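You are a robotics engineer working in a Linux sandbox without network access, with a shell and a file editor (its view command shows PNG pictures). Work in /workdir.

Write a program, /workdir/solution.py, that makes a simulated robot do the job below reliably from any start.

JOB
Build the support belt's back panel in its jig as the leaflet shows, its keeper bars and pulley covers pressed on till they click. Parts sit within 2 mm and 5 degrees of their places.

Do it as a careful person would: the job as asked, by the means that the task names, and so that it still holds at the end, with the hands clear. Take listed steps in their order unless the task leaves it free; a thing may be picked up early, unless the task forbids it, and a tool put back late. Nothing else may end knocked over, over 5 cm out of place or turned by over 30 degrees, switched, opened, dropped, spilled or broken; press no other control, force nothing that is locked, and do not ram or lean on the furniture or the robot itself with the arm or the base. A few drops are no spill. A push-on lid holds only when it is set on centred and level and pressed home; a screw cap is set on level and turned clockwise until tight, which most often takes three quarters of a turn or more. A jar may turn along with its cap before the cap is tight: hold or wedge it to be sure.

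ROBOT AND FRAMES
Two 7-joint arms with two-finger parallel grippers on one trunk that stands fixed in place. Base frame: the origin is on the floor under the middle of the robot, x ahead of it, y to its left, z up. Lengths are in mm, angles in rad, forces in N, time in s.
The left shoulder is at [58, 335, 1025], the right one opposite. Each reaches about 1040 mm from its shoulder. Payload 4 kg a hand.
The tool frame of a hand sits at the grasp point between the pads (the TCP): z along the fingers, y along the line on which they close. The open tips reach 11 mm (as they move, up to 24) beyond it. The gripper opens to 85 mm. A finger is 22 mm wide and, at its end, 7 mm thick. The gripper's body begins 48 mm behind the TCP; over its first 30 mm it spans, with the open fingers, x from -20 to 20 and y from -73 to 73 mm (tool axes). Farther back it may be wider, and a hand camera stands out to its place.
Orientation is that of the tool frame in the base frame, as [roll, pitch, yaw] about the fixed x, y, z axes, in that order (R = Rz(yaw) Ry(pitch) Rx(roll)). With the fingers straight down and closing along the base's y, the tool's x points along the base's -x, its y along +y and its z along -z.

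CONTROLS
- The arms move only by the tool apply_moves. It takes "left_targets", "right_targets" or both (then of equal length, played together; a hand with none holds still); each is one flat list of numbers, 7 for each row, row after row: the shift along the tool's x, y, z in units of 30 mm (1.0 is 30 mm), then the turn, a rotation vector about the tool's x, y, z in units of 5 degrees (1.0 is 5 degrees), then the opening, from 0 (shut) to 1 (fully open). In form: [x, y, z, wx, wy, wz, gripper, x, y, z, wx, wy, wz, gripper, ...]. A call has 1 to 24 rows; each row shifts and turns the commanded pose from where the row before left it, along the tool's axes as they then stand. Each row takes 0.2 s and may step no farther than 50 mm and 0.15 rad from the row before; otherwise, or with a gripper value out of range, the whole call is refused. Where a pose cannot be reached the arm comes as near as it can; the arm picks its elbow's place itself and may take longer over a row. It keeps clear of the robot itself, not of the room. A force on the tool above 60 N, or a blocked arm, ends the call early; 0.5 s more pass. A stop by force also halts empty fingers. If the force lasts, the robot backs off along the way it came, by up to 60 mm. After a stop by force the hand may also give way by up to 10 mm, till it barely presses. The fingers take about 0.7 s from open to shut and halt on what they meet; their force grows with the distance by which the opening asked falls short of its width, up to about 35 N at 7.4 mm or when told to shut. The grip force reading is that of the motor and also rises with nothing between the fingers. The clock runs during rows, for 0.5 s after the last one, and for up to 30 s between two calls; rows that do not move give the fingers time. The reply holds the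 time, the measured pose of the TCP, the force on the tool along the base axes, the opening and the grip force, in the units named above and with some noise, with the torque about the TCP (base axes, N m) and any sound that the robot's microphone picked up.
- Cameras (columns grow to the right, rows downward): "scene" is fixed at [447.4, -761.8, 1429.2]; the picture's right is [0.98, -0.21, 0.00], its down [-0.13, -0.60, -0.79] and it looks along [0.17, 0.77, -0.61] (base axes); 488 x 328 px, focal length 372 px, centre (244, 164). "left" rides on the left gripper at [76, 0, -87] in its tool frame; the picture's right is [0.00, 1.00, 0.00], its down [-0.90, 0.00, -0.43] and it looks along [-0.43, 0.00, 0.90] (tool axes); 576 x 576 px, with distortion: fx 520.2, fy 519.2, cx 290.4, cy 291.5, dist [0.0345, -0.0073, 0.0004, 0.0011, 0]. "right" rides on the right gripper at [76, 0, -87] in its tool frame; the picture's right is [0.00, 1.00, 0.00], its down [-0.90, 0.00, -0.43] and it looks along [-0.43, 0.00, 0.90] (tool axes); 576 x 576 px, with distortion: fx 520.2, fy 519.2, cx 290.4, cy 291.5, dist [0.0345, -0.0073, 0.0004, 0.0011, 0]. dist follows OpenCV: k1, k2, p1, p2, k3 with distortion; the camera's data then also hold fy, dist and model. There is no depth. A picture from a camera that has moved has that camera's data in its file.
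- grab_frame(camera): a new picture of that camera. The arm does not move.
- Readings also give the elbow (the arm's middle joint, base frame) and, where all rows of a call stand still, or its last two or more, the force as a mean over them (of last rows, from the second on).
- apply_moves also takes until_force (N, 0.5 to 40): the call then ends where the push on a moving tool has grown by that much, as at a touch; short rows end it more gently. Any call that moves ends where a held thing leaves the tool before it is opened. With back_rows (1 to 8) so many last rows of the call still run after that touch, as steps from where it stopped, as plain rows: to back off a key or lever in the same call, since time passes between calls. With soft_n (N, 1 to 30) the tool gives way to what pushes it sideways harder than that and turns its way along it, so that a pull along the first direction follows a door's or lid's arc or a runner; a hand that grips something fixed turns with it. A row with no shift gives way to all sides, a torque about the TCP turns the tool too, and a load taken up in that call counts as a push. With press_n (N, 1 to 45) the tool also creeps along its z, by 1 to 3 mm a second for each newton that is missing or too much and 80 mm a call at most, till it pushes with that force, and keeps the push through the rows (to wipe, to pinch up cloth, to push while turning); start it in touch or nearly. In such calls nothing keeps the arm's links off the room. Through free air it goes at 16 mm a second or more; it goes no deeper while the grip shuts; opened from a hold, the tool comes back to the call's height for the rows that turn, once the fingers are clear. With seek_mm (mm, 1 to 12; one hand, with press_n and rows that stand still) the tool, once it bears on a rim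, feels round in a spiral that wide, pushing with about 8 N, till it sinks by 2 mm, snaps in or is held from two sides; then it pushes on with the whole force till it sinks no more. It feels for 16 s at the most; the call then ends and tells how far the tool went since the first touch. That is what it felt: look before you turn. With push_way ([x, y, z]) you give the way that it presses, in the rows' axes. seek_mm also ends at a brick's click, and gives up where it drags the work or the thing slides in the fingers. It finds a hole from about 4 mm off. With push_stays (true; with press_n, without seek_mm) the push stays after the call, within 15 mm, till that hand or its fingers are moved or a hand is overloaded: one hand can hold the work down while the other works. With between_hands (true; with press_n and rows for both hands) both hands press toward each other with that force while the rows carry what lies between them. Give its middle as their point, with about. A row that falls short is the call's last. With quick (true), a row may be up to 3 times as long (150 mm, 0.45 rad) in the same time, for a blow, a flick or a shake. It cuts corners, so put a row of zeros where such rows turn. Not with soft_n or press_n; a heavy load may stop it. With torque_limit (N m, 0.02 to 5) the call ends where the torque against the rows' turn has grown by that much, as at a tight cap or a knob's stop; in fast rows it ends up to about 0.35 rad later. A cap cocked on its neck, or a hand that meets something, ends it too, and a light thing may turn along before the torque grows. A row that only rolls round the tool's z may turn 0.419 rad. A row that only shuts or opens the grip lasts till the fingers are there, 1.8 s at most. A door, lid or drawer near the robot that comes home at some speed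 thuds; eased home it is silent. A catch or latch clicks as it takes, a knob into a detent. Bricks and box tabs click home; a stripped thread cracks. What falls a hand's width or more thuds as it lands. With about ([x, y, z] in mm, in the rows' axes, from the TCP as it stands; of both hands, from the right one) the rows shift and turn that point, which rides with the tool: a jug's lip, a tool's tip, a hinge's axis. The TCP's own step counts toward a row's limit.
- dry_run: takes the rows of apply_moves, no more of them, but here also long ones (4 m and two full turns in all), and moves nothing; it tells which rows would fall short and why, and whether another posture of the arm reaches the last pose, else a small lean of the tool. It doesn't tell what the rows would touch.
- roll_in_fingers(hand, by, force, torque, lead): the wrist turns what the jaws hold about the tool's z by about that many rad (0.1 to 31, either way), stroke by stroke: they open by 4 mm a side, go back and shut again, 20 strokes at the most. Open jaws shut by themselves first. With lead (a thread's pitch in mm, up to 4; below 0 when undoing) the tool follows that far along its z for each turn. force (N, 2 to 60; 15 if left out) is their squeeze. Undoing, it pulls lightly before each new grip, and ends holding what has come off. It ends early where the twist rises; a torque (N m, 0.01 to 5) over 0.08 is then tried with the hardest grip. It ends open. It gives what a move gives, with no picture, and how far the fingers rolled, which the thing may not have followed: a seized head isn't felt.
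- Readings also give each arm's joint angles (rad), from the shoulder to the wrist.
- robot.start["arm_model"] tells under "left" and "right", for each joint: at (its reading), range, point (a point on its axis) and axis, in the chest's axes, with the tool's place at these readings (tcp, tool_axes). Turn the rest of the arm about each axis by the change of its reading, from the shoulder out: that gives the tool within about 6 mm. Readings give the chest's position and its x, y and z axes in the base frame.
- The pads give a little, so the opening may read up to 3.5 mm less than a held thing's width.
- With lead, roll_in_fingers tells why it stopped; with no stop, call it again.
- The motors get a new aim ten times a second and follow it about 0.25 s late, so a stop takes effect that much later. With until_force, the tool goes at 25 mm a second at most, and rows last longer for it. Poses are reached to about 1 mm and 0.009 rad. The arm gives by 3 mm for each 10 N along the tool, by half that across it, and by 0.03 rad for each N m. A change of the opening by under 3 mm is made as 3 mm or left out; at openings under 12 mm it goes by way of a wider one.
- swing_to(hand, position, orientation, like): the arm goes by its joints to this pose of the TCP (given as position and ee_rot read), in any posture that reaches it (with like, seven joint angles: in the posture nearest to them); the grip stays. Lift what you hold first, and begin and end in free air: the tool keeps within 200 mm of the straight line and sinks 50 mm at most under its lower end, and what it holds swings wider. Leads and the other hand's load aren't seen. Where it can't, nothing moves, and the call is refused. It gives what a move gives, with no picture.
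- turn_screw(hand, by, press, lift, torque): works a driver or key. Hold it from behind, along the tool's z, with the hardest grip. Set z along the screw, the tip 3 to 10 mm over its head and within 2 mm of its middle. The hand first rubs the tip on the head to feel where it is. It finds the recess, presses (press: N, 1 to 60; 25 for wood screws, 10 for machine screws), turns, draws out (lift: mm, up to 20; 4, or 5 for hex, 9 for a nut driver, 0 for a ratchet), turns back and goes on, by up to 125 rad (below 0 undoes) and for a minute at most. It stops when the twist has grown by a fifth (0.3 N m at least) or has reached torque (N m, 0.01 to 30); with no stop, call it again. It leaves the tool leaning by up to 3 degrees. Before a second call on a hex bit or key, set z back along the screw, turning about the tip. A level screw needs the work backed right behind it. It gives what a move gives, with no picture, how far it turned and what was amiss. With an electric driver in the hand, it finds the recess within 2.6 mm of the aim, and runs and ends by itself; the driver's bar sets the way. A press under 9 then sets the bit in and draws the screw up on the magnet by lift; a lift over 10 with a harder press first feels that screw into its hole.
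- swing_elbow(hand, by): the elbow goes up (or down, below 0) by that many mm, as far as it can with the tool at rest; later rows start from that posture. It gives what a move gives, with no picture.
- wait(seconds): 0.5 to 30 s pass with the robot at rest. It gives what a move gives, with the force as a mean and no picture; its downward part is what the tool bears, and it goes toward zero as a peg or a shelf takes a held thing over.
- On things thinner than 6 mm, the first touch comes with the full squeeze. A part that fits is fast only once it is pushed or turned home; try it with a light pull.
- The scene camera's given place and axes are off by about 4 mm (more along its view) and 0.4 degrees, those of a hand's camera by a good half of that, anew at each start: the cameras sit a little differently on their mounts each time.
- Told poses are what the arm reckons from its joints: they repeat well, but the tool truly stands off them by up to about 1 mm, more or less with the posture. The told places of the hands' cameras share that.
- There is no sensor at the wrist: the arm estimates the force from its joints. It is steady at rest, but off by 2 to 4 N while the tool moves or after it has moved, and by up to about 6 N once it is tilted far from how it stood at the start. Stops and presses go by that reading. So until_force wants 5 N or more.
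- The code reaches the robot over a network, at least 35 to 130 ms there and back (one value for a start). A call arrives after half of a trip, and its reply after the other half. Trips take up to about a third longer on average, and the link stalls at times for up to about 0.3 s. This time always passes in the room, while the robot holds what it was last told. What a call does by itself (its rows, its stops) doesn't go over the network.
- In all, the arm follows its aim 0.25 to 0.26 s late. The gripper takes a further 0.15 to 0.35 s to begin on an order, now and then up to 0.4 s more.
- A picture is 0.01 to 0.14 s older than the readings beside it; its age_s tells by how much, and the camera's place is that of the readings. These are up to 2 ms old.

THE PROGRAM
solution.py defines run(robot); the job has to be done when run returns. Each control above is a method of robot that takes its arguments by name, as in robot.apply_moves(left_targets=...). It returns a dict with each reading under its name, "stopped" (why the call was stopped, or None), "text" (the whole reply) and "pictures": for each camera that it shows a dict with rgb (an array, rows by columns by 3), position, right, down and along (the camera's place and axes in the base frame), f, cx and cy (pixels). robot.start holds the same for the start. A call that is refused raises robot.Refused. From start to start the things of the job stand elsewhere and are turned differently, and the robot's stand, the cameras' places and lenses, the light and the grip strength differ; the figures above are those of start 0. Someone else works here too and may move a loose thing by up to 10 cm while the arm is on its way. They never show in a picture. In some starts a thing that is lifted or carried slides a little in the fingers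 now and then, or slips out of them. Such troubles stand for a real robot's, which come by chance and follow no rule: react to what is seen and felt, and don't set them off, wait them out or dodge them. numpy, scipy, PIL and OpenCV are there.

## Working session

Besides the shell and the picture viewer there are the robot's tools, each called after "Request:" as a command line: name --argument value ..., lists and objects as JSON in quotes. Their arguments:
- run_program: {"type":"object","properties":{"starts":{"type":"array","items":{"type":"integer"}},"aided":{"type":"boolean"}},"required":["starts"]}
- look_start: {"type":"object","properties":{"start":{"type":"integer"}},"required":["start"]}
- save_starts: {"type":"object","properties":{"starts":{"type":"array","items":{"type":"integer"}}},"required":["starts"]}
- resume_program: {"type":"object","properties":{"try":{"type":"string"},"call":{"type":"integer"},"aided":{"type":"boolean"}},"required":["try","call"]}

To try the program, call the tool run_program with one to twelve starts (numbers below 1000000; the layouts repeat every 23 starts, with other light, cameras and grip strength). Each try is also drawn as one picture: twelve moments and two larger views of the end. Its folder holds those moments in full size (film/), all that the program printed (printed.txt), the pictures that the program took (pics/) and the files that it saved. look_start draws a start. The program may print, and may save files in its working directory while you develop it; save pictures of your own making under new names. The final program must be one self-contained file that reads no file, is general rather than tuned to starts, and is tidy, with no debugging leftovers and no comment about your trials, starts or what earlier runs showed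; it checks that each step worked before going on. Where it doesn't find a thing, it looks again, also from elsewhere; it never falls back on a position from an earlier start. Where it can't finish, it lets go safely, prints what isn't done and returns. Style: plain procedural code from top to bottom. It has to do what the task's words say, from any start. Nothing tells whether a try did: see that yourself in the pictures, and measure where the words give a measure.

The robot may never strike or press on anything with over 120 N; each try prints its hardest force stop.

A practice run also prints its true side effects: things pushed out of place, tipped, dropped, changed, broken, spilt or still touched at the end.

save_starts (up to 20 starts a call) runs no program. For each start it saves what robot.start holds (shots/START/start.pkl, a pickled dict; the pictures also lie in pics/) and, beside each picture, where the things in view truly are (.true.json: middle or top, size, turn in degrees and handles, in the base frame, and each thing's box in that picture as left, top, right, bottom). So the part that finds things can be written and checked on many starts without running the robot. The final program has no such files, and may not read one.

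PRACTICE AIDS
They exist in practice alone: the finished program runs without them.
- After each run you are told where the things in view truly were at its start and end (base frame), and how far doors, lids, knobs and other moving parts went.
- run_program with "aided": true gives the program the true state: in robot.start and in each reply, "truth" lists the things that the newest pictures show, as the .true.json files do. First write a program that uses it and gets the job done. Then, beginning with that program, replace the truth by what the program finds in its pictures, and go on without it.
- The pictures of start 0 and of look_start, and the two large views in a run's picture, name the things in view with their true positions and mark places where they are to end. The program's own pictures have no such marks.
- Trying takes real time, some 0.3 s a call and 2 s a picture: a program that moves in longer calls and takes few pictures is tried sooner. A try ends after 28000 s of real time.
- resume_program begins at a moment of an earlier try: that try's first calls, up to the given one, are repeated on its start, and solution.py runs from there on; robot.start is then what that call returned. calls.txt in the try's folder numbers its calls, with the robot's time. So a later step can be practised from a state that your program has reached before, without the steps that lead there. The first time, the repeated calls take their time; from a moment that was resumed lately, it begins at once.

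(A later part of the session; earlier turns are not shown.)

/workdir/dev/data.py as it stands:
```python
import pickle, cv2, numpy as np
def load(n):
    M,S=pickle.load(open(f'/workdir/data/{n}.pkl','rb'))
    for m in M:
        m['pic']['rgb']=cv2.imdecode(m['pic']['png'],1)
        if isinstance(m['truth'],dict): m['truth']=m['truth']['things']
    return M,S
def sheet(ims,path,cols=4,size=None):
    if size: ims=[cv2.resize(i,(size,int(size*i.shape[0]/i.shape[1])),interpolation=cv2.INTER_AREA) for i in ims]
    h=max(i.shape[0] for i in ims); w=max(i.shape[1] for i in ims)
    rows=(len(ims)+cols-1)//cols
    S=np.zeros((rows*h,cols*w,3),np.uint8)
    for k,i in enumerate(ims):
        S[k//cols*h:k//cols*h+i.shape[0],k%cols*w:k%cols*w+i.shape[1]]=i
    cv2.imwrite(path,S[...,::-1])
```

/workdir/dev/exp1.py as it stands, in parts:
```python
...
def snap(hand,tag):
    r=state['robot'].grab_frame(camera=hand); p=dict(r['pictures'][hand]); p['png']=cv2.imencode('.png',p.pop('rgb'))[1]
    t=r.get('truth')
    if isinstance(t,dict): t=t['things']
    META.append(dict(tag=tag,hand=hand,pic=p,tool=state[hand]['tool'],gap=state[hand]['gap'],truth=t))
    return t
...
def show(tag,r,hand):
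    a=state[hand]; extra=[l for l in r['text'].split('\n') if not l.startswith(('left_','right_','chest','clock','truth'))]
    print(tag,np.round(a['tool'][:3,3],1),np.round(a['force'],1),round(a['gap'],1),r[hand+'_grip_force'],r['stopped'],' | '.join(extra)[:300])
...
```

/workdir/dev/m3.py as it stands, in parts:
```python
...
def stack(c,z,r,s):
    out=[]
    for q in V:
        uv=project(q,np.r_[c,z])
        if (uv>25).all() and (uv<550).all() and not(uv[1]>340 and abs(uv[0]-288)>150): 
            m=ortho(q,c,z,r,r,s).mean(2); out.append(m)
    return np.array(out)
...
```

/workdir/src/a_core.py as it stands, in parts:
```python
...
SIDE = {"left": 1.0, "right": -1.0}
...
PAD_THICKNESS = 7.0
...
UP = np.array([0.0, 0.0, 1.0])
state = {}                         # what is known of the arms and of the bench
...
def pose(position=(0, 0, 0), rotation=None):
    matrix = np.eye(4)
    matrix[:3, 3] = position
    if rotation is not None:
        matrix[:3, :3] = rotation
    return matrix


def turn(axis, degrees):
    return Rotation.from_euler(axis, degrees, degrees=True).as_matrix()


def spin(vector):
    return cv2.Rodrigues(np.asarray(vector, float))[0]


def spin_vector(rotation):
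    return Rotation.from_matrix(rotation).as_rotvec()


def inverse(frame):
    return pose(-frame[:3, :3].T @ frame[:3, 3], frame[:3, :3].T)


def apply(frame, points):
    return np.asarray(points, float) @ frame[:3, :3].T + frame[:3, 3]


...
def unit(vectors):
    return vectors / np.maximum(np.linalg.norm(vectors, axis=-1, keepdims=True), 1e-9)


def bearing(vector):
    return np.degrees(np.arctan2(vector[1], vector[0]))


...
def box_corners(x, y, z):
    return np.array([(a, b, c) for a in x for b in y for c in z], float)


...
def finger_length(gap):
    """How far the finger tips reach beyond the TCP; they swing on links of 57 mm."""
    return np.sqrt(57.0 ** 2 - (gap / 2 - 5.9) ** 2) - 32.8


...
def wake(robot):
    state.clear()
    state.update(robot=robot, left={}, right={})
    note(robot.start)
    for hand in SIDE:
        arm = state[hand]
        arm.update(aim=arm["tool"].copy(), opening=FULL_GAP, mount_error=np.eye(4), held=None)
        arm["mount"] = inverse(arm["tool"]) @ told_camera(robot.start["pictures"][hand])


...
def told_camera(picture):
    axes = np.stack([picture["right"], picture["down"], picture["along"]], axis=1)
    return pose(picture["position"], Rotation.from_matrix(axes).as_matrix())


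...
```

View /tmp/a.png

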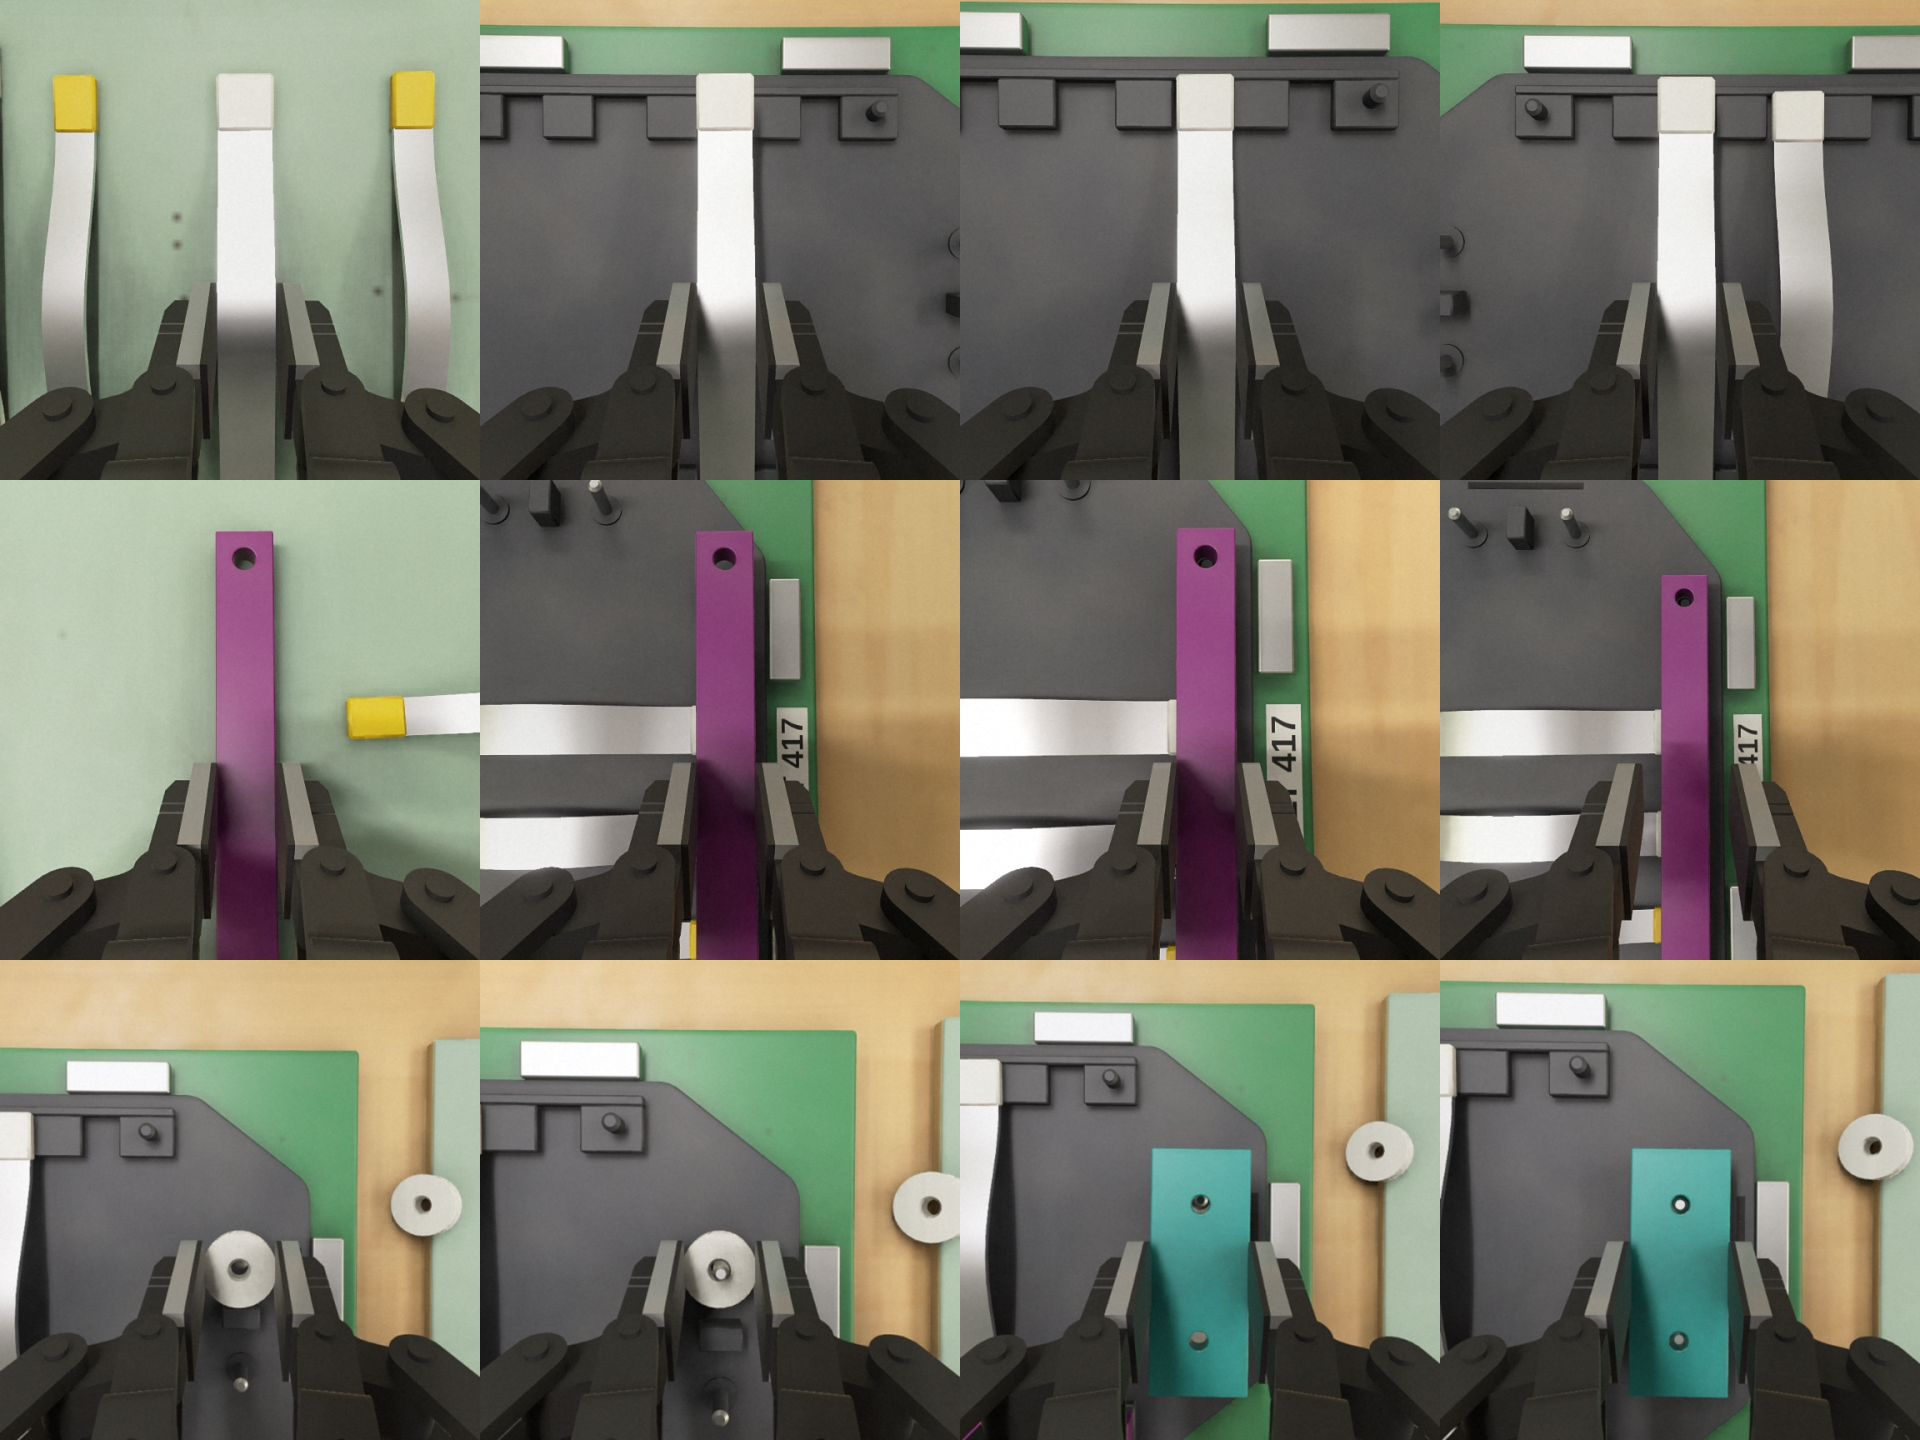

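```bash
cd /workdir/dev; python -c "
from data import *
M,S=pickle.load(open('../runs/010_start0/meta.pkl','rb'))
for m in M: m['pic']['rgb']=cv2.imdecode(m['pic']['png'],1)
for i in (38,39,40,41,21,22,23,24):
    print(M[i]['tag'],M[i]['tool'][:3,3],[(k['name'],k['centre'],k['foot_top_z'],k['tilt']) for k in M[i]['truth'] if k['name'] in ('pulley cover','keeper bar')])
for i in range(0,15):
    print(M[i]['tag'],[(k['centre'],k['yaw']) for k in M[i]['truth'] if k['name'] in ('narrow stay',)])
sheet([M[i]['pic']['rgb'] for i in (5,10,11,19,41,34)],'/tmp/a.png',3,576)
"; grep -n "" ../runs/010_start0/calls.txt | tail -22 | cut -c1-200
```

```text
cover grip [ 666.4 -249.8  776.2] [('keeper bar', [652.0, 5.0, 766.0], [759.0, 773.0], 2), ('pulley cover', [674.0, -248.0, 752.0], [748.0, 756.0], 0), ('keeper bar', [811.0, 409.0, 752.0], [748.0, 757.0], 0), ('pulley cover', [743.0, -334.0, 752.0], [748.0, 756.0], 0)]
cover hover [ 711.2 -103.6  812.2] [('keeper bar', [652.0, 5.0, 766.0], [759.0, 773.0], 2), ('pulley cover', [719.0, -104.0, 788.0], [784.0, 792.0], 0), ('keeper bar', [811.0, 409.0, 752.0], [748.0, 757.0], 0), ('pulley cover', [743.0, -334.0, 752.0], [748.0, 756.0], 0)]
cover down [ 711.8 -102.9  797. ] [('keeper bar', [651.0, 5.0, 769.0], [761.0, 776.0], 2), ('pulley cover', [719.0, -103.0, 773.0], [769.0, 777.0], 1), ('keeper bar', [811.0, 409.0, 752.0], [748.0, 757.0], 0), ('pulley cover', [743.0, -334.0, 752.0], [748.0, 756.0], 0)]
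cover after [ 711.8 -102.8  821.5] [('keeper bar', [652.0, 4.0, 766.0], [759.0, 773.0], 2), ('pulley cover', [721.0, -104.0, 769.0], [765.0, 773.0], 0), ('keeper bar', [811.0, 409.0, 752.0], [748.0, 757.0], 0), ('pulley cover', [743.0, -334.0, 752.0], [748.0, 756.0], 0)]
bar near grip [732.1 354.6 776.6] [('keeper bar', [733.0, 345.0, 753.0], [748.0, 757.0], 0), ('pulley cover', [674.0, -248.0, 752.0], [748.0, 756.0], 0), ('keeper bar', [811.0, 409.0, 752.0], [748.0, 757.0], 0), ('pulley cover', [743.0, -334.0, 752.0], [748.0, 756.0], 0)]
bar near hover [650.9  15.8 808.7] [('keeper bar', [651.0, 6.0, 784.0], [780.0, 789.0], 0), ('pulley cover', [674.0, -248.0, 752.0], [748.0, 756.0], 0), ('keeper bar', [811.0, 409.0, 752.0], [748.0, 757.0], 0), ('pulley cover', [743.0, -334.0, 752.0], [748.0, 756.0], 0)]
bar near down [651.5  15.  789.9] [('keeper bar', [652.0, 5.0, 766.0], [759.0, 773.0], 2), ('pulley cover', [674.0, -248.0, 752.0], [748.0, 756.0], 0), ('keeper bar', [811.0, 409.0, 752.0], [748.0, 757.0], 0), ('pulley cover', [743.0, -334.0, 752.0], [748.0, 756.0], 0)]
bar near after [651.5  14.9 824.4] [('keeper bar', [652.0, 4.0, 766.0], [759.0, 773.0], 2), ('pulley cover', [674.0, -248.0, 752.0], [748.0, 756.0], 0), ('keeper bar', [811.0, 409.0, 752.0], [748.0, 757.0], 0), ('pulley cover', [743.0, -334.0, 752.0], [748.0, 756.0], 0)]
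stay -19 above [([612.0, 364.0, 755.0], -87.0), ([618.0, 258.0, 755.0], -87.0)]
stay -19 grip [([612.0, 364.0, 755.0], -87.0), ([618.0, 258.0, 755.0], -87.0)]
stay -19 hover [([612.0, 364.0, 755.0], -87.0), ([618.0, 258.0, 755.0], -87.0)]
stay -19 down [([612.0, 364.0, 755.0], -87.0), ([618.0, 258.0, 755.0], -87.0)]
stay -19 after [([612.0, 364.0, 755.0], -87.0), ([618.0, 258.0, 755.0], -87.0)]
stay 19 above [([612.0, 364.0, 755.0], -87.0), ([627.0, 312.0, 755.0], -85.0)]
stay 19 grip [([612.0, 363.0, 755.0], -87.0), ([627.0, 312.0, 755.0], -85.0)]
stay 19 hover [([612.0, 363.0, 755.0], -87.0), ([627.0, 312.0, 755.0], -85.0)]
stay 19 down [([612.0, 363.0, 755.0], -87.0), ([627.0, 312.0, 755.0], -85.0)]
stay 19 after [([612.0, 363.0, 755.0], -87.0), ([627.0, 312.0, 755.0], -85.0)]
stay -54 above [([612.0, 363.0, 755.0], -87.0), ([627.0, 312.0, 755.0], -85.0)]
stay -54 grip [([612.0, 363.0, 755.0], -87.0), ([627.0, 312.0, 755.0], -85.0)]
stay -54 hover [([612.0, 363.0, 755.0], -87.0), ([627.0, 312.0, 755.0], -85.0)]
stay -54 down [([612.0, 363.0, 755.0], -87.0), ([627.0, 312.0, 755.0], -85.0)]
stay -54 after [([612.0, 363.0, 755.0], -87.0), ([627.0, 312.0, 755.0], -85.0)]
104:104 135.7 s apply_moves
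105:105 135.7 s grab_frame
106:106 135.8 s grab_frame
107:107 137.6 s apply_moves
108:108 137.6 s grab_frame
109:109 139.0 s apply_moves
110:110 139.0 s grab_frame
111:111 140.6 s apply_moves
112:112 142.3 s apply_moves
113:113 142.3 s grab_frame
114:114 143.7 s apply_moves
115:115 145.2 s apply_moves
116:116 146.2 s apply_moves
117:117 146.2 s grab_frame
118:118 147.8 s apply_moves
119:119 147.9 s grab_frame
120:120 149.4 s apply_moves
121:121 151.0 s apply_moves
122:122 153.3 s apply_moves
123:123 154.9 s apply_moves
124:124 154.9 s grab_frame
125:125 157.9 s apply_moves
```

View /tmp/a.png

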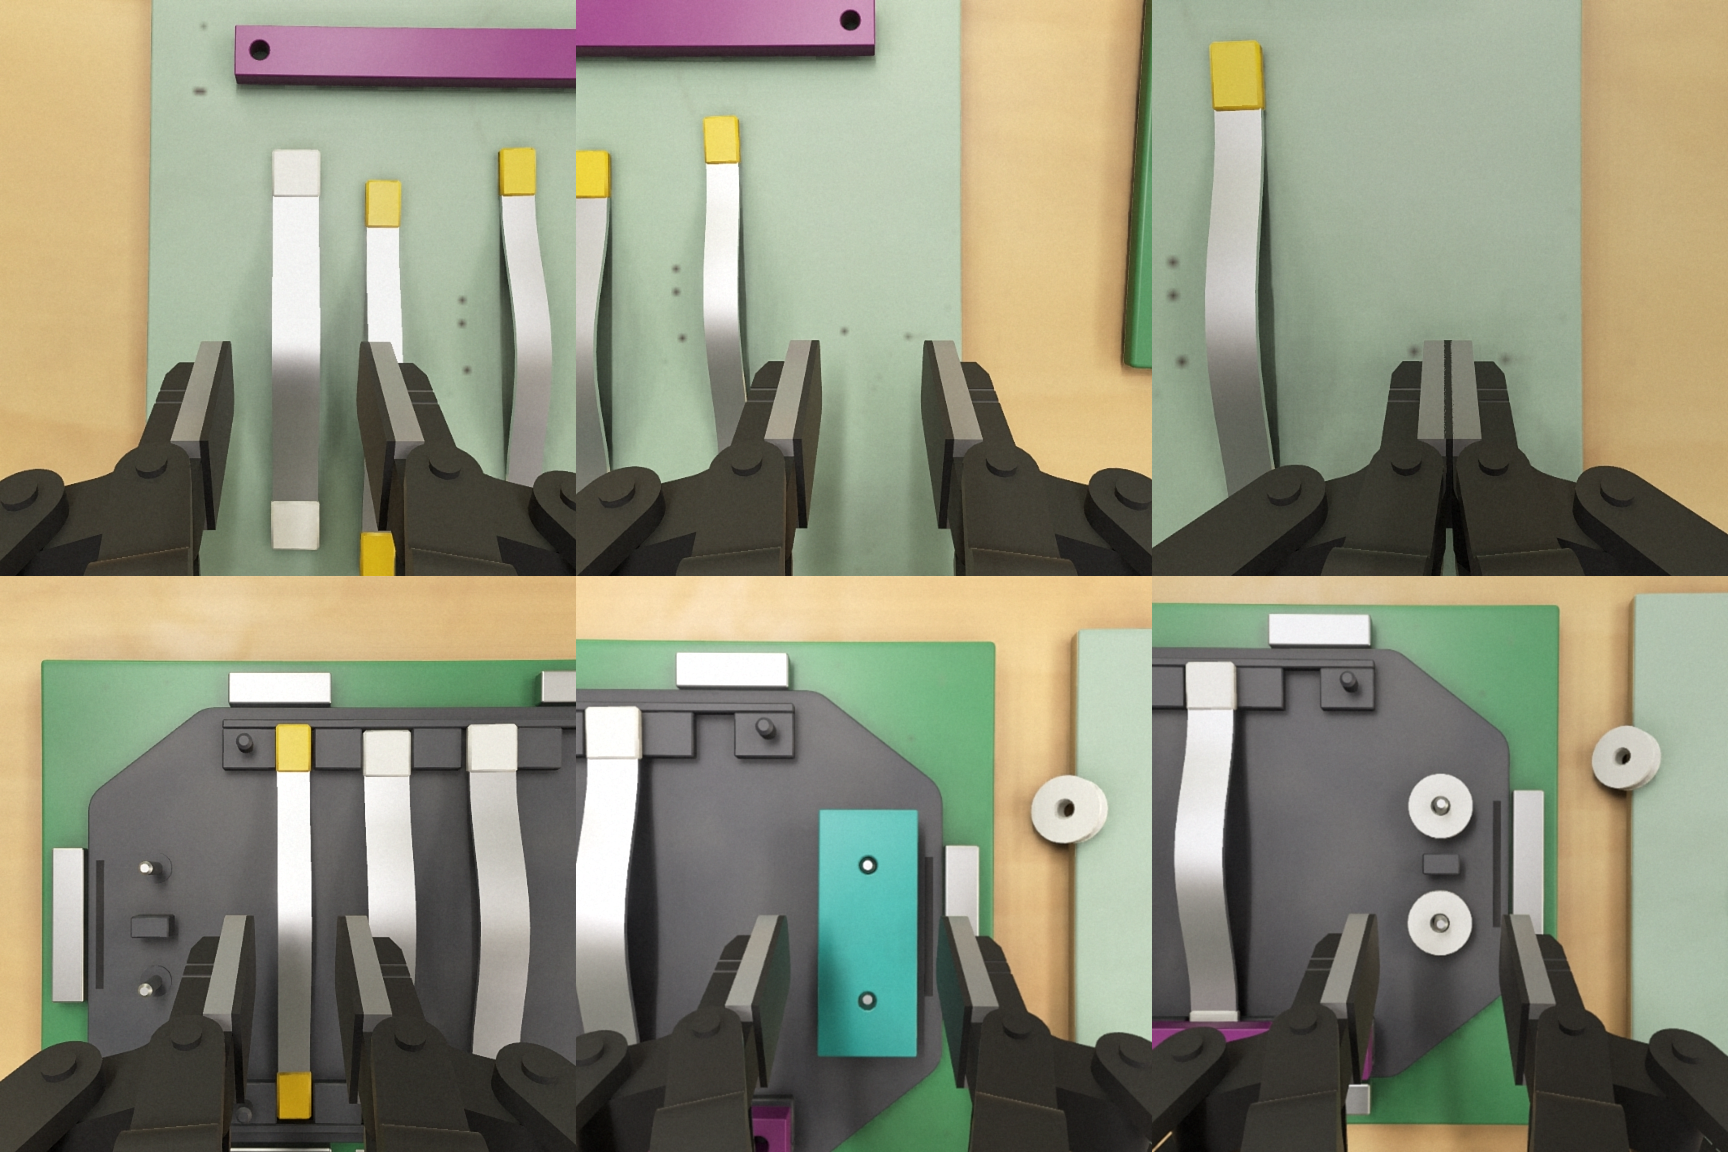

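```bash
cd /workdir; cat > src/b_shapes.py <<'E'


# ---------------------------------------------------------------- the shapes of things
# A shape is a table of points on a thing's edges. Each row holds the point, the normals of the two
# faces that meet there, a mix of red, green and blue that is stronger on the thing than beside it,
# and the breadths of the two faces. An edge whose second face has no breadth shows only from above.

AT, TOP, FLANK, TINT, BREADTH, WALL = slice(0, 3), slice(3, 6), slice(6, 9), slice(9, 12), 12, 13
ANY = (0.0, 0.0, 0.0)
BRIGHT = (0.33, 0.34, 0.33)
DARK = (0.0, -1.0, 0.0)
WHITE = (0.4, -0.5, 0.9)
YELLOW = (0.4, 0.3, -0.7)
PURPLE = (0.4, -0.8, 0.4)
TEAL = (-0.8, 0.4, 0.4)
GREEN = (-0.8, 0.6, 0.0)
PALE_GREEN = (-0.9, 0.5, 0.4)


def edge(start, end, top, flank, tint, breadth=50.0, wall=0.0, spacing=4.0):
    start, end = np.array(start, float), np.array(end, float)
    count = max(int(round(np.linalg.norm(end - start) / spacing)), 1)
    shares = (np.arange(count) + 0.5) / count
    return np.array([[*start + share * (end - start), *top, *flank, *tint, breadth, wall] for share in shares])


def rim(corners, height, tint, wall=0.0, spacing=4.0):
    """The edges along a line of corners that runs anticlockwise round a level face."""
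    rows = []
    for (ax, ay), (bx, by) in zip(corners, corners[1:]):
        flank = unit(np.array([by - ay, ax - bx, 0.0]))
        rows.append(edge((ax, ay, height), (bx, by, height), UP, flank, tint, 50.0, wall, spacing))
        if wall:
            rows.append(edge((ax, ay, height - wall), (bx, by, height - wall), -UP, flank, tint, 50.0, wall, spacing))
    return np.vstack(rows)


def rectangle(x0, x1, y0, y1):
    return [(x0, y0), (x1, y0), (x1, y1), (x0, y1), (x0, y0)]


def circle(x, y, radius, count):
    """Corners whose chords touch the circle; a count below zero makes it a hole."""
    angles = np.sign(count) * np.linspace(0, 2 * np.pi, abs(count) + 1)
    radius /= np.cos(np.pi / count)
    return list(zip(x + radius * np.cos(angles), y + radius * np.sin(angles)))


def mirrored(rows, *axes):
    for axis in axes:
        twin = rows.copy()
        twin[:, [axis, axis + 3, axis + 6]] *= -1
        rows = np.vstack([rows, twin])
    return rows


def plate_with_holes(length, width, height, tint, pitch, bore):
    body = rim(rectangle(-length / 2, length / 2, -width / 2, width / 2), height, tint, height, 3.0)
    return np.vstack([body, mirrored(rim(circle(pitch, 0, bore / 2, -12), height, tint), 0)])


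def arch(x):
    """The height of a stay's upper face at a place along it."""
    return 2.3 + 12.7 * np.cos(np.clip(np.abs(x) / 57.5, 0, 1) * np.pi / 2) ** 2


def stay_shape(width, tint):
    half = width / 2
    rows = [rim([(57.5, -half), (75, -half), (75, half), (57.5, half)], 3.0, tint, 3.0, 2.5)]
    for x in np.arange(0, 56, 4.0):
        start, end = np.array([x, half, arch(x)]), np.array([x + 4, half, arch(x + 4)])
        top = unit(np.cross(end - start, (0, 1, 0)))
        upper = edge(start, end, top, (0, 1, 0), ANY, width, 1.5)
        lower = edge(start - 1.5 * top, end - 1.5 * top, -top, (0, 1, 0), ANY, width, 1.5)
        rows.append(mirrored(np.vstack([upper, lower]), 1))
    return mirrored(np.vstack(rows), 0)


def pulley_shape():
    return np.vstack([rim(circle(0, 0, 12, 32), 9.0, WHITE, 9.0), rim(circle(0, 0, 3.3, -12), 9.0, WHITE)])


def shell_shape():
    outline = [rim([(85, 0), (85, 36)], 14.0, DARK), rim([(83, 93.5), (52.5, 132.5)], 14.0, DARK)]
    slit = rim([(0, 132.5), (24, 132.5)], 14.0, BRIGHT), rim([(24, 129.5), (0, 129.5)], 14.0, BRIGHT)
    blocks = [rim([(75, 9.3), (61, 9.3), (61, 0)], 18.0, BRIGHT, spacing=3.0),
              rim([(75, 47), (61, 47), (61, 28.7), (75, 28.7)], 18.0, BRIGHT, spacing=3.0),
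              rim([(75, 82), (61, 82), (61, 61), (75, 61)], 18.0, BRIGHT, spacing=3.0)]
    return mirrored(np.vstack([*outline, *slit, *blocks]), 0, 1)


def jig_shape():
    plate = rim([(105, 0), (105, 152)], 9.0, GREEN, spacing=6.0), rim([(102, 155), (0, 155)], 9.0, GREEN, spacing=6.0)
    stops = rim(rectangle(86, 98, 40, 80), 16.0, WHITE), rim([(0, 136), (30, 136), (30, 148), (0, 148)], 16.0, WHITE)
    return np.vstack([mirrored(np.vstack([*plate, *stops]), 0, 1), shell_shape()])


def board_shape(length, width):
    return rim(rectangle(-length / 2, length / 2, -width / 2, width / 2), 8.0, PALE_GREEN, 8.0, 8.0)


SIZE = {"wide stay": (150, 18, 15), "narrow stay": (150, 13, 15), "keeper bar": (164, 18, 9),
        "pulley": (24, 24, 9), "cover": (80, 32, 8), "stay board": (300, 230, 8), "pulley board": (280, 200, 8),
        "jig": (210, 310, 10)}
SHAPE = {"wide stay": stay_shape(18, WHITE), "narrow stay": stay_shape(13, YELLOW),
         "keeper bar": plate_with_holes(164, 18, 9, PURPLE, 73, 7.4), "pulley": pulley_shape(),
         "cover": plate_with_holes(80, 32, 8, TEAL, 22, 6.2), "stay board": board_shape(300, 230),
         "pulley board": board_shape(280, 200), "jig": jig_shape(), "shell": shell_shape()}
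E
cat > src/c_vision.py <<'E'


# ---------------------------------------------------------------- seeing

def camera(view):
    return view["told"] @ state[view["hand"]]["mount_error"]


def project(view, points):
    """Where points of the base frame show in a view, in pixels."""
    local = apply(inverse(camera(view)), points)
    depth = np.maximum(local[..., 2], 5.0)
    x, y = np.clip(local[..., 0] / depth, -1.5, 1.5), np.clip(local[..., 1] / depth, -1.5, 1.5)
    k1, k2, p1, p2, k3 = view["dist"]
    r2 = x * x + y * y
    gain = 1 + r2 * (k1 + r2 * (k2 + r2 * k3))
    bent = x * gain + 2 * p1 * x * y + p2 * (r2 + 2 * x * x), y * gain + p1 * (r2 + 2 * y * y) + 2 * p2 * x * y
    return np.stack(bent, axis=-1) * view["focal"] + view["centre"]


def lookup(image, pixels, outside=None):
    pixels = np.asarray(pixels, np.float32)
    border = cv2.BORDER_REPLICATE if outside is None else cv2.BORDER_CONSTANT
    return cv2.remap(image, pixels[..., 0], pixels[..., 1], cv2.INTER_LINEAR, borderMode=border, borderValue=outside or 0)


def blot(view, mask, corners):
    """Clears the mask where a convex body shows."""
    hull = cv2.convexHull(np.round(project(view, corners)).astype(np.int32))
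    cv2.fillConvexPoly(mask, hull, 0)


def finger_bodies(gap):
    """Corners of the pads and their links in the tool frame, as convex bodies."""
    tip, half = finger_length(gap), gap / 2
    pad = box_corners((-11, 11), (half, half + PAD_THICKNESS), (tip - 37.5, tip))
    back = np.vstack([box_corners((-8, 8), (half + 4, half + 14), (tip - 8,)),
                      box_corners((-14, 14), (half + 4, half + 22), (tip - 45,))])
    link = np.vstack([box_corners((-19, 19), (half - 1, half + 24), (tip - 42,)),
                      box_corners((-19, 19), (4, 68), (-62,))])
    return [body * (1, sign, 1) for body in (pad, back, link) for sign in (1, -1)]


def make_view(hand, picture):
    view = {"hand": hand, "told": told_camera(picture), "tool": state[hand]["tool"],
            "focal": np.array([picture["f"], picture.get("fy", picture["f"])]),
            "centre": np.array([picture["cx"], picture["cy"]]), "dist": picture.get("dist", np.zeros(5)),
            "image": cv2.GaussianBlur(picture["rgb"].astype(np.float32), (0, 0), 0.8)}
    clear = np.ones(picture["rgb"].shape[:2], np.uint8)
    for body in finger_bodies(state[hand]["gap"]):
        blot(view, clear, apply(view["tool"], body))
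    view["clear"] = cv2.erode(clear, np.ones((11, 11), np.uint8), borderValue=0)
    return view


def look(hand):
    return make_view(hand, state["robot"].grab_frame(camera=hand)["pictures"][hand])


def shown_edges(view, shape, frame):
    """The edge points that face a view: their places on the thing, in the picture, and their tints."""
    eye = apply(inverse(frame), camera(view)[:3, 3])
    sight = eye - shape[:, AT]
    top, flank = shape[:, TOP], shape[:, FLANK]
    scale = view["focal"][0] / np.sum(sight * sight, axis=1)
    top_pixels = np.sum(sight * top, axis=1) * scale * shape[:, BREADTH]
    wall_pixels = np.sum(sight * flank, axis=1) * scale * shape[:, WALL]
    crease = (top_pixels > 0) & (wall_pixels > 0)
    thin_wall = (top_pixels <= 0) & (wall_pixels < 3)
    thin_top = (wall_pixels <= 0) & (top_pixels < 3)
    points = (shape[:, AT] - (thin_wall * shape[:, WALL] / 2)[:, None] * top
              - (thin_top * shape[:, BREADTH] / 2)[:, None] * flank)
    shown = np.where(crease, np.minimum(top_pixels, wall_pixels) >= 3, (top_pixels > 0) | (wall_pixels > 0))
    pixels = project(view, apply(frame, points))
    along = project(view, apply(frame, points + 0.5 * np.cross(top, flank))) - pixels
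    normals = unit(along[:, ::-1] * (1, -1))
    away = np.where((top_pixels > 0)[:, None], flank, top)
    normals *= np.sign(np.sum((project(view, apply(frame, points + 0.5 * away)) - pixels) * normals, axis=1))[:, None]
    shown &= lookup(view["clear"], pixels[None], outside=0)[0] > 0
    tints = np.where(crease[:, None], 0.0, shape[:, TINT])
    return points[shown], pixels[shown], normals[shown], tints[shown]


def edge_offsets(view, pixels, normals, tints, reach):
    """How far along its normal each edge shows in the picture, and how plainly, from 0 to 1."""
    steps = np.arange(-reach - 1.5, reach + 1.6, 0.5)
    lines = pixels[:, None] + normals[:, None] * steps[:, None]
    aside = normals[:, None, ::-1] * (1, -1)
    colours = sum(lookup(view["image"], lines + aside * by) for by in (-1.5, 0, 1.5)) / 3
    fall = colours[:, :-2] - colours[:, 2:]
    slope = np.where(tints.any(axis=1)[:, None], np.einsum("nsc,nc->ns", fall, tints), np.linalg.norm(fall, axis=2) * 0.5)
    before, middle, after = slope[:, :-2], slope[:, 1:-1], slope[:, 2:]
    peak = np.where((middle >= before) & (middle > after), np.maximum(middle, 0), 0)
    rows, best = np.arange(len(pixels)), np.argmax(np.sqrt(peak) * np.exp(-(steps[2:-2] / reach) ** 2), axis=1)
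    bend = np.minimum(before - 2 * middle + after, -1e-6)[rows, best]
    offsets = steps[2:-2][best] + 0.25 * np.clip((before - after)[rows, best] / bend, -1, 1)
    return offsets, peak[rows, best] ** 2 / (peak[rows, best] ** 2 + 3.0 ** 2)


def pixel_rates(view, frame, points, pixels, normals):
    """How the edges move along their normals as the thing, and as the camera, shifts and turns."""
    places = apply(frame, points)
    rates = np.stack([np.sum((project(view, places + 0.01 * axis) - pixels) * normals, axis=1) / 0.01
                      for axis in np.eye(3)], axis=1)
    on_thing, on_camera = rates @ frame[:3, :3], rates @ camera(view)[:3, :3]
    seen = apply(inverse(camera(view)), places)
    return np.hstack([on_thing, np.cross(points, on_thing)]), -np.hstack([on_camera, np.cross(seen, on_camera)])


def twist_of(frame):
    return np.r_[frame[:3, 3], spin_vector(frame[:3, :3])]


def firmness(spread):
    """Weights for shifts and turns that are expected within so many mm and degrees."""
    return 1 / np.r_[spread[:3], np.radians(spread[3:])] ** 2


def fit(shape, guess, views, spread, reaches=(9, 6, 4, 2.5, 2), calibrate=False):
    """Lays a shape's edges onto the views; returns its pose and the share of its edges that show.

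    `spread` tells how far off the guess may be. Each view may be a little off its told place, and
    with `calibrate` the camera's seat on the hand is found as well.
    """
    frame, arm = guess.copy(), state[views[0]["hand"]]
    views = [dict(view) for view in views]
    told = [view["told"] for view in views]
    mount = firmness((2, 2, 6, 0.4, 0.4, 0.4) if calibrate else (1e-4,) * 6)
    jitter = firmness((0.25, 0.25, 0.25, 0.03, 0.03, 0.03) if len(views) > 1 else (1e-4,) * 6)
    prior = np.concatenate([firmness(spread), mount, *[jitter] * len(views)])
    support = 0.0
    for reach in reaches:
        blocks, offsets, plainness = [], [], []
        for index, view in enumerate(views):
            points, pixels, normals, tints = shown_edges(view, shape, frame)
            if len(points):
                block = np.zeros((len(points), len(prior)))
                block[:, :6], block[:, 6:12] = pixel_rates(view, frame, points, pixels, normals)
                block[:, 12 + 6 * index:18 + 6 * index] = block[:, 6:12]
                found = edge_offsets(view, pixels, normals, tints, reach)
                blocks.append(block), offsets.append(found[0]), plainness.append(found[1])
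        if sum(map(len, blocks)) < 15:
            return frame, 0.0
        rates, offsets, plainness = np.vstack(blocks), np.concatenate(offsets), np.concatenate(plainness)
        drift = np.concatenate([twist_of(inverse(guess) @ frame), twist_of(arm["mount_error"]) * calibrate,
                                *[twist_of(inverse(start) @ view["told"]) for start, view in zip(told, views)]])
        change = np.zeros(len(prior))
        for leeway in reach * np.array([1.0, 0.6, 0.4, 0.3, 0.3]):
            weights = plainness / (1 + ((offsets - rates @ change) / leeway) ** 2) ** 2 / (0.4 * reach) ** 2
            change = np.linalg.solve((rates.T * weights) @ rates + np.diag(prior), rates.T @ (weights * offsets) - prior * drift)
        nudges = [pose(part[:3], spin(part[3:])) for part in change.reshape(-1, 6)]
        frame = frame @ nudges[0]
        if calibrate:
            arm["mount_error"] = arm["mount_error"] @ nudges[1]
        for view, nudge in zip(views, nudges[2:]):
            view["told"] = view["told"] @ nudge
        support = np.mean(plainness * np.exp(-((offsets - rates @ change) / 1.2) ** 2))
    return frame, support


def edge_strengths(view, grid, height, tint, cell):
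    """For 24 directions, how plainly an edge shows near each point of a level grid, from 0 to 255."""
    pixels = project(view, np.dstack([*grid, np.full(grid[0].shape, height)]))
    blur = 0.5 * cell * view["focal"][0] / (camera(view)[2, 3] - height)
    level = lookup(cv2.GaussianBlur(view["image"], (0, 0), blur), pixels)
    level = (level @ np.array(tint, np.float32))[..., None] if any(tint) else level * np.float32(0.5)
    fall_x, fall_y = (-slope for slope in np.gradient(level, axis=(0, 1)))
    total = np.sum(fall_x ** 2 + fall_y ** 2, axis=2) + 3.5 ** 2
    hidden = lookup(view["clear"], pixels, outside=0) == 0
    strengths = []
    for angle in np.radians(np.arange(0, 360, 15)):
        fall = fall_x * np.float32(np.cos(angle)) + fall_y * np.float32(np.sin(angle))
        share = np.sum((np.maximum(fall, 0) if any(tint) else fall) ** 2, axis=2) / total
        strength = cv2.dilate((255 * share ** 2).astype(np.uint8), np.ones((2, 2), np.uint8))
        strengths.append(np.where(hidden, np.uint8(60), strength))
    return strengths


def propose(view, shape, resting, count, headings=(-90, 90), near=None, within=330.0):
    """The likeliest poses of a shape that lies on a level face as `resting` does, best first."""
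    points = apply(resting, shape[:, AT])
    top, flank = shape[:, TOP] @ resting[:3, :3].T, shape[:, FLANK] @ resting[:3, :3].T
    upper = np.flatnonzero(np.maximum(top[:, 2], flank[:, 2]) > 0.7)
    upper = upper[np.linspace(0, len(upper) - 1, min(len(upper), 90)).astype(int)]
    normals = np.where((top[:, 2] > 0.7)[:, None], flank, top)[upper]
    points, tints = points[upper], [tuple(tint) for tint in shape[upper, TINT]]
    radius = np.linalg.norm(points[:, :2], axis=1).max()
    cell = max(radius / 55, 1.0)
    if near is None:
        eye = camera(view)
        near = eye[:3, 3] + eye[:3, 2] * (resting[2, 3] - eye[2, 3]) / eye[2, 2]
    inner, border = int(within / cell), int(radius / cell) + 2
    steps = np.arange(-inner - border, inner + border + 1) * cell
    grid = np.meshgrid(near[0] + steps, near[1] + steps, indexing="ij")
    lowest = points[:, 2].min()
    layers = [(lowest + 4 * round((z - lowest) / 4), tint) for z, tint in zip(points[:, 2], tints)]
    strengths = {layer: edge_strengths(view, grid, *layer, cell) for layer in set(layers)}
    size = 2 * inner + 1
    best, best_heading = np.zeros((size, size), np.uint16), np.zeros((size, size))
    for heading in np.arange(*headings, np.degrees(1.6 * cell / radius)):
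        rotation = turn("z", heading)
        corners = np.round(points @ rotation.T / cell).astype(int) + border
        directions = np.round(bearing((normals @ rotation.T).T) / 15).astype(int) % 24
        score = np.zeros((size, size), np.uint16)
        for (i, j, _), direction, layer in zip(corners, directions, layers):
            score += strengths[layer][direction][i:i + size, j:j + size]
        best_heading[score > best] = heading
        best = np.maximum(best, score)
    found = []
    for _ in range(count):
        i, j = np.unravel_index(np.argmax(best), best.shape)
        place = near[0] + (i - inner) * cell, near[1] + (j - inner) * cell, 0
        found.append((pose(place, turn("z", best_heading[i, j])) @ resting, best[i, j] / 255 / len(points)))
        cv2.ellipse(best, (int(j), int(i)), (int(0.6 * radius / cell) + 6, int(10 / cell) + 2), 90 - best_heading[i, j], 0, 360, 0, -1)
    return found
E
cat > dev/env.py <<'E'
import sys,glob,time
for f in sorted(glob.glob('/workdir/src/*.py')): exec(compile(open(f).read(),f,'exec'))
from data import *
np.set_printoptions(precision=2,suppress=True,linewidth=200)
class Fake: pass
def begin(n):
    M,S=load(n); r=Fake(); r.start=S; wake(r); return M
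def mv(m):
    state[m['hand']].update(tool=m['tool'],gap=m['gap']); return make_view(m['hand'],m['pic'])
def get(M,h,tag): return [m for m in M if m['hand']==h and m['tag']==tag][0]
def draw(view,items,scale=1,mask=False,crop=None):
    im=np.clip(view['image'],0,255).astype(np.uint8)
    if mask: im=np.where(view['clear'][...,None]>0,im,im//2+np.uint8([60,0,0]))
    im=cv2.resize(im,None,fx=scale,fy=scale,interpolation=cv2.INTER_CUBIC)
    allp=[]
    for shape,frame in items:
        pts,px,nn,tt=shown_edges(view,shape,frame); allp.append(px)
        for p,t in zip(px,tt):
            cv2.circle(im,tuple(np.round(((p+.5)*scale-.5)*8).astype(int)),8 if scale>1 else 5,(255,0,0) if t.any() else (0,0,255),-1,cv2.LINE_AA,3)
    if crop:
        p=np.vstack(allp); c=(p.min(0)+p.max(0))/2 if len(p) else np.array([288,288])
        im=cv2.getRectSubPix(im,(crop,crop),tuple(float(v) for v in c*scale))
    return im
KIND={'wide stay':'wide stay','narrow stay':'narrow stay','keeper bar':'keeper bar','lace pulley':'pulley','pulley cover':'cover','stay board':'stay board','pulley board':'pulley board','panel jig':'jig'}
def truths(M):
    T={}
    for m in M:
        for k in m['truth']:
            if k['name'] in KIND:
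                L=T.setdefault(KIND[k['name']],[])
                if not any(np.linalg.norm(np.subtract(k['centre'],o['centre']))<3 for o in L): L.append(k)
    return T
E
cd dev; cat > t1.py <<'E'
from env import *
ims=[]
for n in range(46,69):
    M=begin(n); T=truths(M); J=np.array(T['jig'][0]['centre'])
    for h in SIDE:
        t0=time.process_time()
        v=mv(get(M,h,'first'))
        c=propose(v,SHAPE['jig'],pose((0,0,740)),2)
        t1=time.process_time()
        F,s=fit(SHAPE['jig'],c[0][0],[v],(10,10,20,.01,.01,3))
        V=[v]+[mv(get(M,h,f'jig{i}')) for i in range(5)]
        F2,s2=fit(SHAPE['jig'],F,V,(10,10,20,.01,.01,3),reaches=(14,10,7,5,4,3,2,2),calibrate=True)
        e=twist_of(state[h]['mount_error'])
        print(n,h[0],'%.2f %.2f'%(c[0][1],c[1][1]),c[0][0][:2,3]-J[:2],'%.2f'%s,F2[:3,3]-[*J[:2],740],'%.2f %.2f'%(bearing(F2[:3,0]),s2),e[:3],np.degrees(e[3:]),'%.1f %.1f'%(t1-t0,time.process_time()-t1))
        if n==46: ims+=[draw(V[i],[(SHAPE['jig'],F2)],2,True) for i in (2,)]
sheet(ims,'/tmp/a.png',2)
E
python t1.py
```

```text
46 l 0.80 0.39 [2.58 1.87] 0.82 [ 0.38 -0.02 -1.2 ] 0.24 0.74 [-0.73  0.82 -0.15] [ 0.14  0.02 -0.05] 0.2 0.3
46 r 0.81 0.40 [-0.13  1.52] 0.84 [-0.6  -0.92  0.35] -0.22 0.74 [0.18 0.17 0.06] [ 0.03 -0.03  0.08] 0.2 0.3
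47 l 0.80 0.40 [-2.22  0.44] 0.80 [-0.89 -0.75 -0.99] -0.10 0.74 [-2.31 -3.16 -3.59] [-0.27  0.12  0.03] 0.1 0.3
47 r 0.82 0.41 [1.51 3.07] 0.83 [-1.16 -0.71  0.27] 0.06 0.75 [ 1.    0.74 -1.56] [ 0.04 -0.02 -0.14] 0.3 0.3
48 l 0.77 0.36 [-0.54  0.69] 0.73 [ 0.74 -0.68 -0.97] -0.06 0.70 [ 0.1   0.78 -1.74] [ 0.35 -0.18 -0.23] 0.1 0.3
48 r 0.68 0.35 [-2.48 -1.04] 0.82 [-1.04 -0.78  0.31] -0.02 0.71 [ 0.02 -0.25  2.38] [ 0.27 -0.14  0.18] 0.2 0.3
49 l 0.84 0.40 [4.49 2.63] 0.85 [ 0.86  0.08 -1.12] -0.06 0.76 [-0.02 -0.35  0.94] [-0.12  0.22 -0.01] 0.1 0.3
49 r 0.73 0.35 [1.89 4.56] 0.80 [-1.67 -0.83  0.28] 0.03 0.72 [ 2.52  1.84 -1.49] [ 0.02  0.1  -0.07] 0.2 0.3
50 l 0.81 0.38 [-0.91  1.01] 0.83 [ 0.34 -0.52 -1.63] -0.07 0.75 [-1.07 -0.89 -0.17] [ 0.07 -0.02  0.05] 0.1 0.3
50 r 0.73 0.35 [-2.28  0.49] 0.83 [-1.42  1.39 -0.76] -0.03 0.73 [-0.24 -0.6   2.67] [ 0.18  0.02 -0.03] 0.3 0.3
51 l 0.75 0.38 [-2.8   5.79] 0.81 [-1.19  0.42 -1.66] 0.02 0.74 [-0.55 -1.8  -3.41] [0.28 0.33 0.1 ] 0.2 0.3
51 r 0.80 0.38 [-1.88  0.87] 0.84 [-1.3  -0.75 -0.44] -0.04 0.74 [ 1.19 -0.6  -2.22] [ 0.3   0.14 -0.  ] 0.2 0.3
52 l 0.83 0.41 [5.6  3.12] 0.84 [ 1.48 -1.34  0.43] 0.03 0.75 [ 0.24  0.21 -2.6 ] [-0.2   0.39 -0.23] 0.1 0.3
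52 r 0.72 0.38 [-1.08  3.05] 0.83 [-1.13 -0.34  0.54] -0.01 0.72 [ 1.83 -0.68 -1.69] [-0.05 -0.06 -0.07] 0.2 0.3
53 l 0.81 0.38 [ 2.25 -1.88] 0.83 [ 0.43 -0.65 -1.43] 0.06 0.74 [-2.25 -0.58 -2.31] [-0.18  0.03 -0.05] 0.1 0.3
53 r 0.73 0.34 [1.14 1.57] 0.83 [-0.68 -1.03  1.  ] -0.23 0.74 [-1.35 -1.36 -4.04] [0.03 0.16 0.13] 0.2 0.3
54 l 0.77 0.38 [-1.59 -0.43] 0.78 [-1.22 -1.98 -0.85] -0.21 0.72 [-4.02 -0.36 -1.64] [ 0.32  0.13 -0.02] 0.1 0.3
54 r 0.67 0.36 [8.07 3.42] 0.81 [1.73 0.58 1.8 ] 0.07 0.70 [ 2.45 -0.43  3.8 ] [-0.51 -0.19  0.21] 0.2 0.3
55 l 0.74 0.38 [3.33 4.11] 0.77 [ 0.17 -1.23 -1.42] -0.16 0.73 [ 1.11 -0.08  7.16] [0.15 0.2  0.11] 0.1 0.3
55 r 0.83 0.43 [4.31 3.75] 0.83 [-0.32 -0.2  -0.42] -0.26 0.74 [0.09 1.54 1.49] [-0.04  0.19  0.01] 0.2 0.3
56 l 0.75 0.40 [3.76 1.46] 0.80 [ 0.8  -1.12 -0.66] -0.06 0.73 [ 0.97 -0.25  2.71] [-0.2   0.16 -0.2 ] 0.2 0.3
56 r 0.81 0.38 [2.55 3.23] 0.84 [ 0.67 -0.21  0.36] -0.61 0.73 [-1.    0.42 -2.85] [-0.17  0.22  0.28] 0.3 0.3
57 l 0.75 0.41 [6.23 3.44] 0.84 [ 0.34  0.48 -1.77] -0.04 0.76 [0.69 1.08 3.57] [-0.13  0.4   0.05] 0.2 0.3
57 r 0.83 0.40 [0.99 3.95] 0.84 [-0.57  0.45  0.08] -0.19 0.75 [ 0.78 -0.85 -0.35] [ 0.06  0.18 -0.18] 0.2 0.3
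58 l 0.82 0.38 [2.55 2.5 ] 0.83 [ 0.16 -1.33 -0.77] -0.18 0.74 [-0.36 -0.36 -2.83] [-0.04  0.17  0.1 ] 0.1 0.3
58 r 0.75 0.38 [2.45 1.68] 0.83 [0.42 0.99 0.71] -0.14 0.74 [-1.11 -2.16  1.32] [-0.07  0.01  0.07] 0.2 0.3
59 l 0.82 0.38 [0.71 4.03] 0.84 [-0.28 -0.13 -0.69] -0.12 0.76 [-1.57 -0.51 -3.89] [-0.01  0.47 -0.18] 0.1 0.3
59 r 0.73 0.37 [-0.03 -0.62] 0.82 [-0.24 -0.51 -0.54] -0.05 0.73 [-1.69 -1.22 -0.25] [ 0.08  0.17 -0.01] 0.2 0.3
60 l 0.81 0.40 [1.77 0.25] 0.80 [ 0.35 -0.62 -1.32] 0.18 0.72 [-3.09  0.57 -0.68] [ 0.12  0.17 -0.19] 0.1 0.3
60 r 0.67 0.34 [3.61 5.55] 0.75 [-1.52  1.28 -2.46] 0.29 0.69 [-0.96  0.21 -1.78] [-0.28  0.25 -0.26] 0.2 0.3
61 l 0.79 0.36 [5.66 4.12] 0.80 [ 1.24  0.02 -0.92] -0.07 0.74 [-0.68  0.21 -3.32] [-0.06  0.4  -0.14] 0.1 0.3
61 r 0.71 0.35 [1.45 4.06] 0.82 [-0.36  0.21  0.01] -0.20 0.72 [2.88 0.32 1.24] [ 0.   -0.08  0.13] 0.3 0.3
62 l 0.75 0.37 [ 4.95 -2.25] 0.77 [ 0.34 -1.12 -0.94] -0.18 0.71 [0.29 0.76 2.65] [-0.07 -0.02  0.09] 0.2 0.3
62 r 0.73 0.35 [-2.39  0.44] 0.82 [-2.4  -0.35 -0.36] -0.01 0.71 [ 3.   -0.46 -0.89] [ 0.13 -0.27  0.16] 0.2 0.3
63 l 0.80 0.41 [ 1.27 -0.74] 0.84 [ 0.5  -1.66 -1.2 ] -0.02 0.74 [-1.85  0.86 -3.54] [0.15 0.24 0.13] 0.2 0.3
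63 r 0.82 0.42 [0.14 2.5 ] 0.85 [0.04 1.11 1.26] -0.04 0.74 [ 1.59 -0.02 -1.16] [ 0.11 -0.06  0.16] 0.2 0.3
64 l 0.82 0.38 [-1.8   2.38] 0.83 [-0.07 -0.36 -1.49] -0.08 0.75 [-1.03 -2.38 -0.09] [0.23 0.04 0.04] 0.1 0.3
64 r 0.70 0.36 [ 4.01 -0.57] 0.83 [2.27 1.39 1.8 ] -0.40 0.73 [-1.18 -2.01 -2.91] [ 0.01 -0.19  0.37] 0.2 0.2
65 l 0.81 0.40 [5.34 2.35] 0.80 [ 1.09 -1.68 -1.16] 0.01 0.74 [-0.04  1.85  0.95] [0.08 0.31 0.04] 0.1 0.2
65 r 0.74 0.38 [-1.51  4.12] 0.82 [-1.29  0.19 -0.32] -0.17 0.72 [ 2.99 -0.88  4.03] [-0.08  0.06 -0.05] 0.2 0.2
66 l 0.71 0.35 [4.44 3.18] 0.81 [ 0.7  -0.1  -0.74] -0.05 0.73 [-0.95 -0.27 -0.04] [-0.06  0.28  0.28] 0.1 0.3
66 r 0.82 0.39 [5.23 2.58] 0.83 [-0.93  0.19  0.09] -0.04 0.74 [ 0.32  1.35 -1.03] [-0.14 -0.15  0.01] 0.2 0.3
67 l 0.83 0.42 [3.13 1.72] 0.84 [ 1.34 -1.71 -1.61] 0.19 0.76 [-1.62  0.04  0.86] [0.15 0.23 0.08] 0.1 0.3
67 r 0.80 0.39 [5.14 4.07] 0.82 [0.33 0.46 0.02] -0.25 0.74 [-0.64  2.23 -1.59] [0.11 0.1  0.03] 0.2 0.3
68 l 0.80 0.37 [3.54 0.14] 0.84 [ 0.83 -0.92 -0.64] 0.01 0.75 [-1.03 -1.54 -2.43] [-0.11  0.02 -0.14] 0.1 0.3
68 r 0.68 0.35 [-1.54 -0.02] 0.81 [-0.65  0.18  0.33] -0.02 0.72 [ 0.05 -0.29  3.18] [0.11 0.09 0.03] 0.2 0.3
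```

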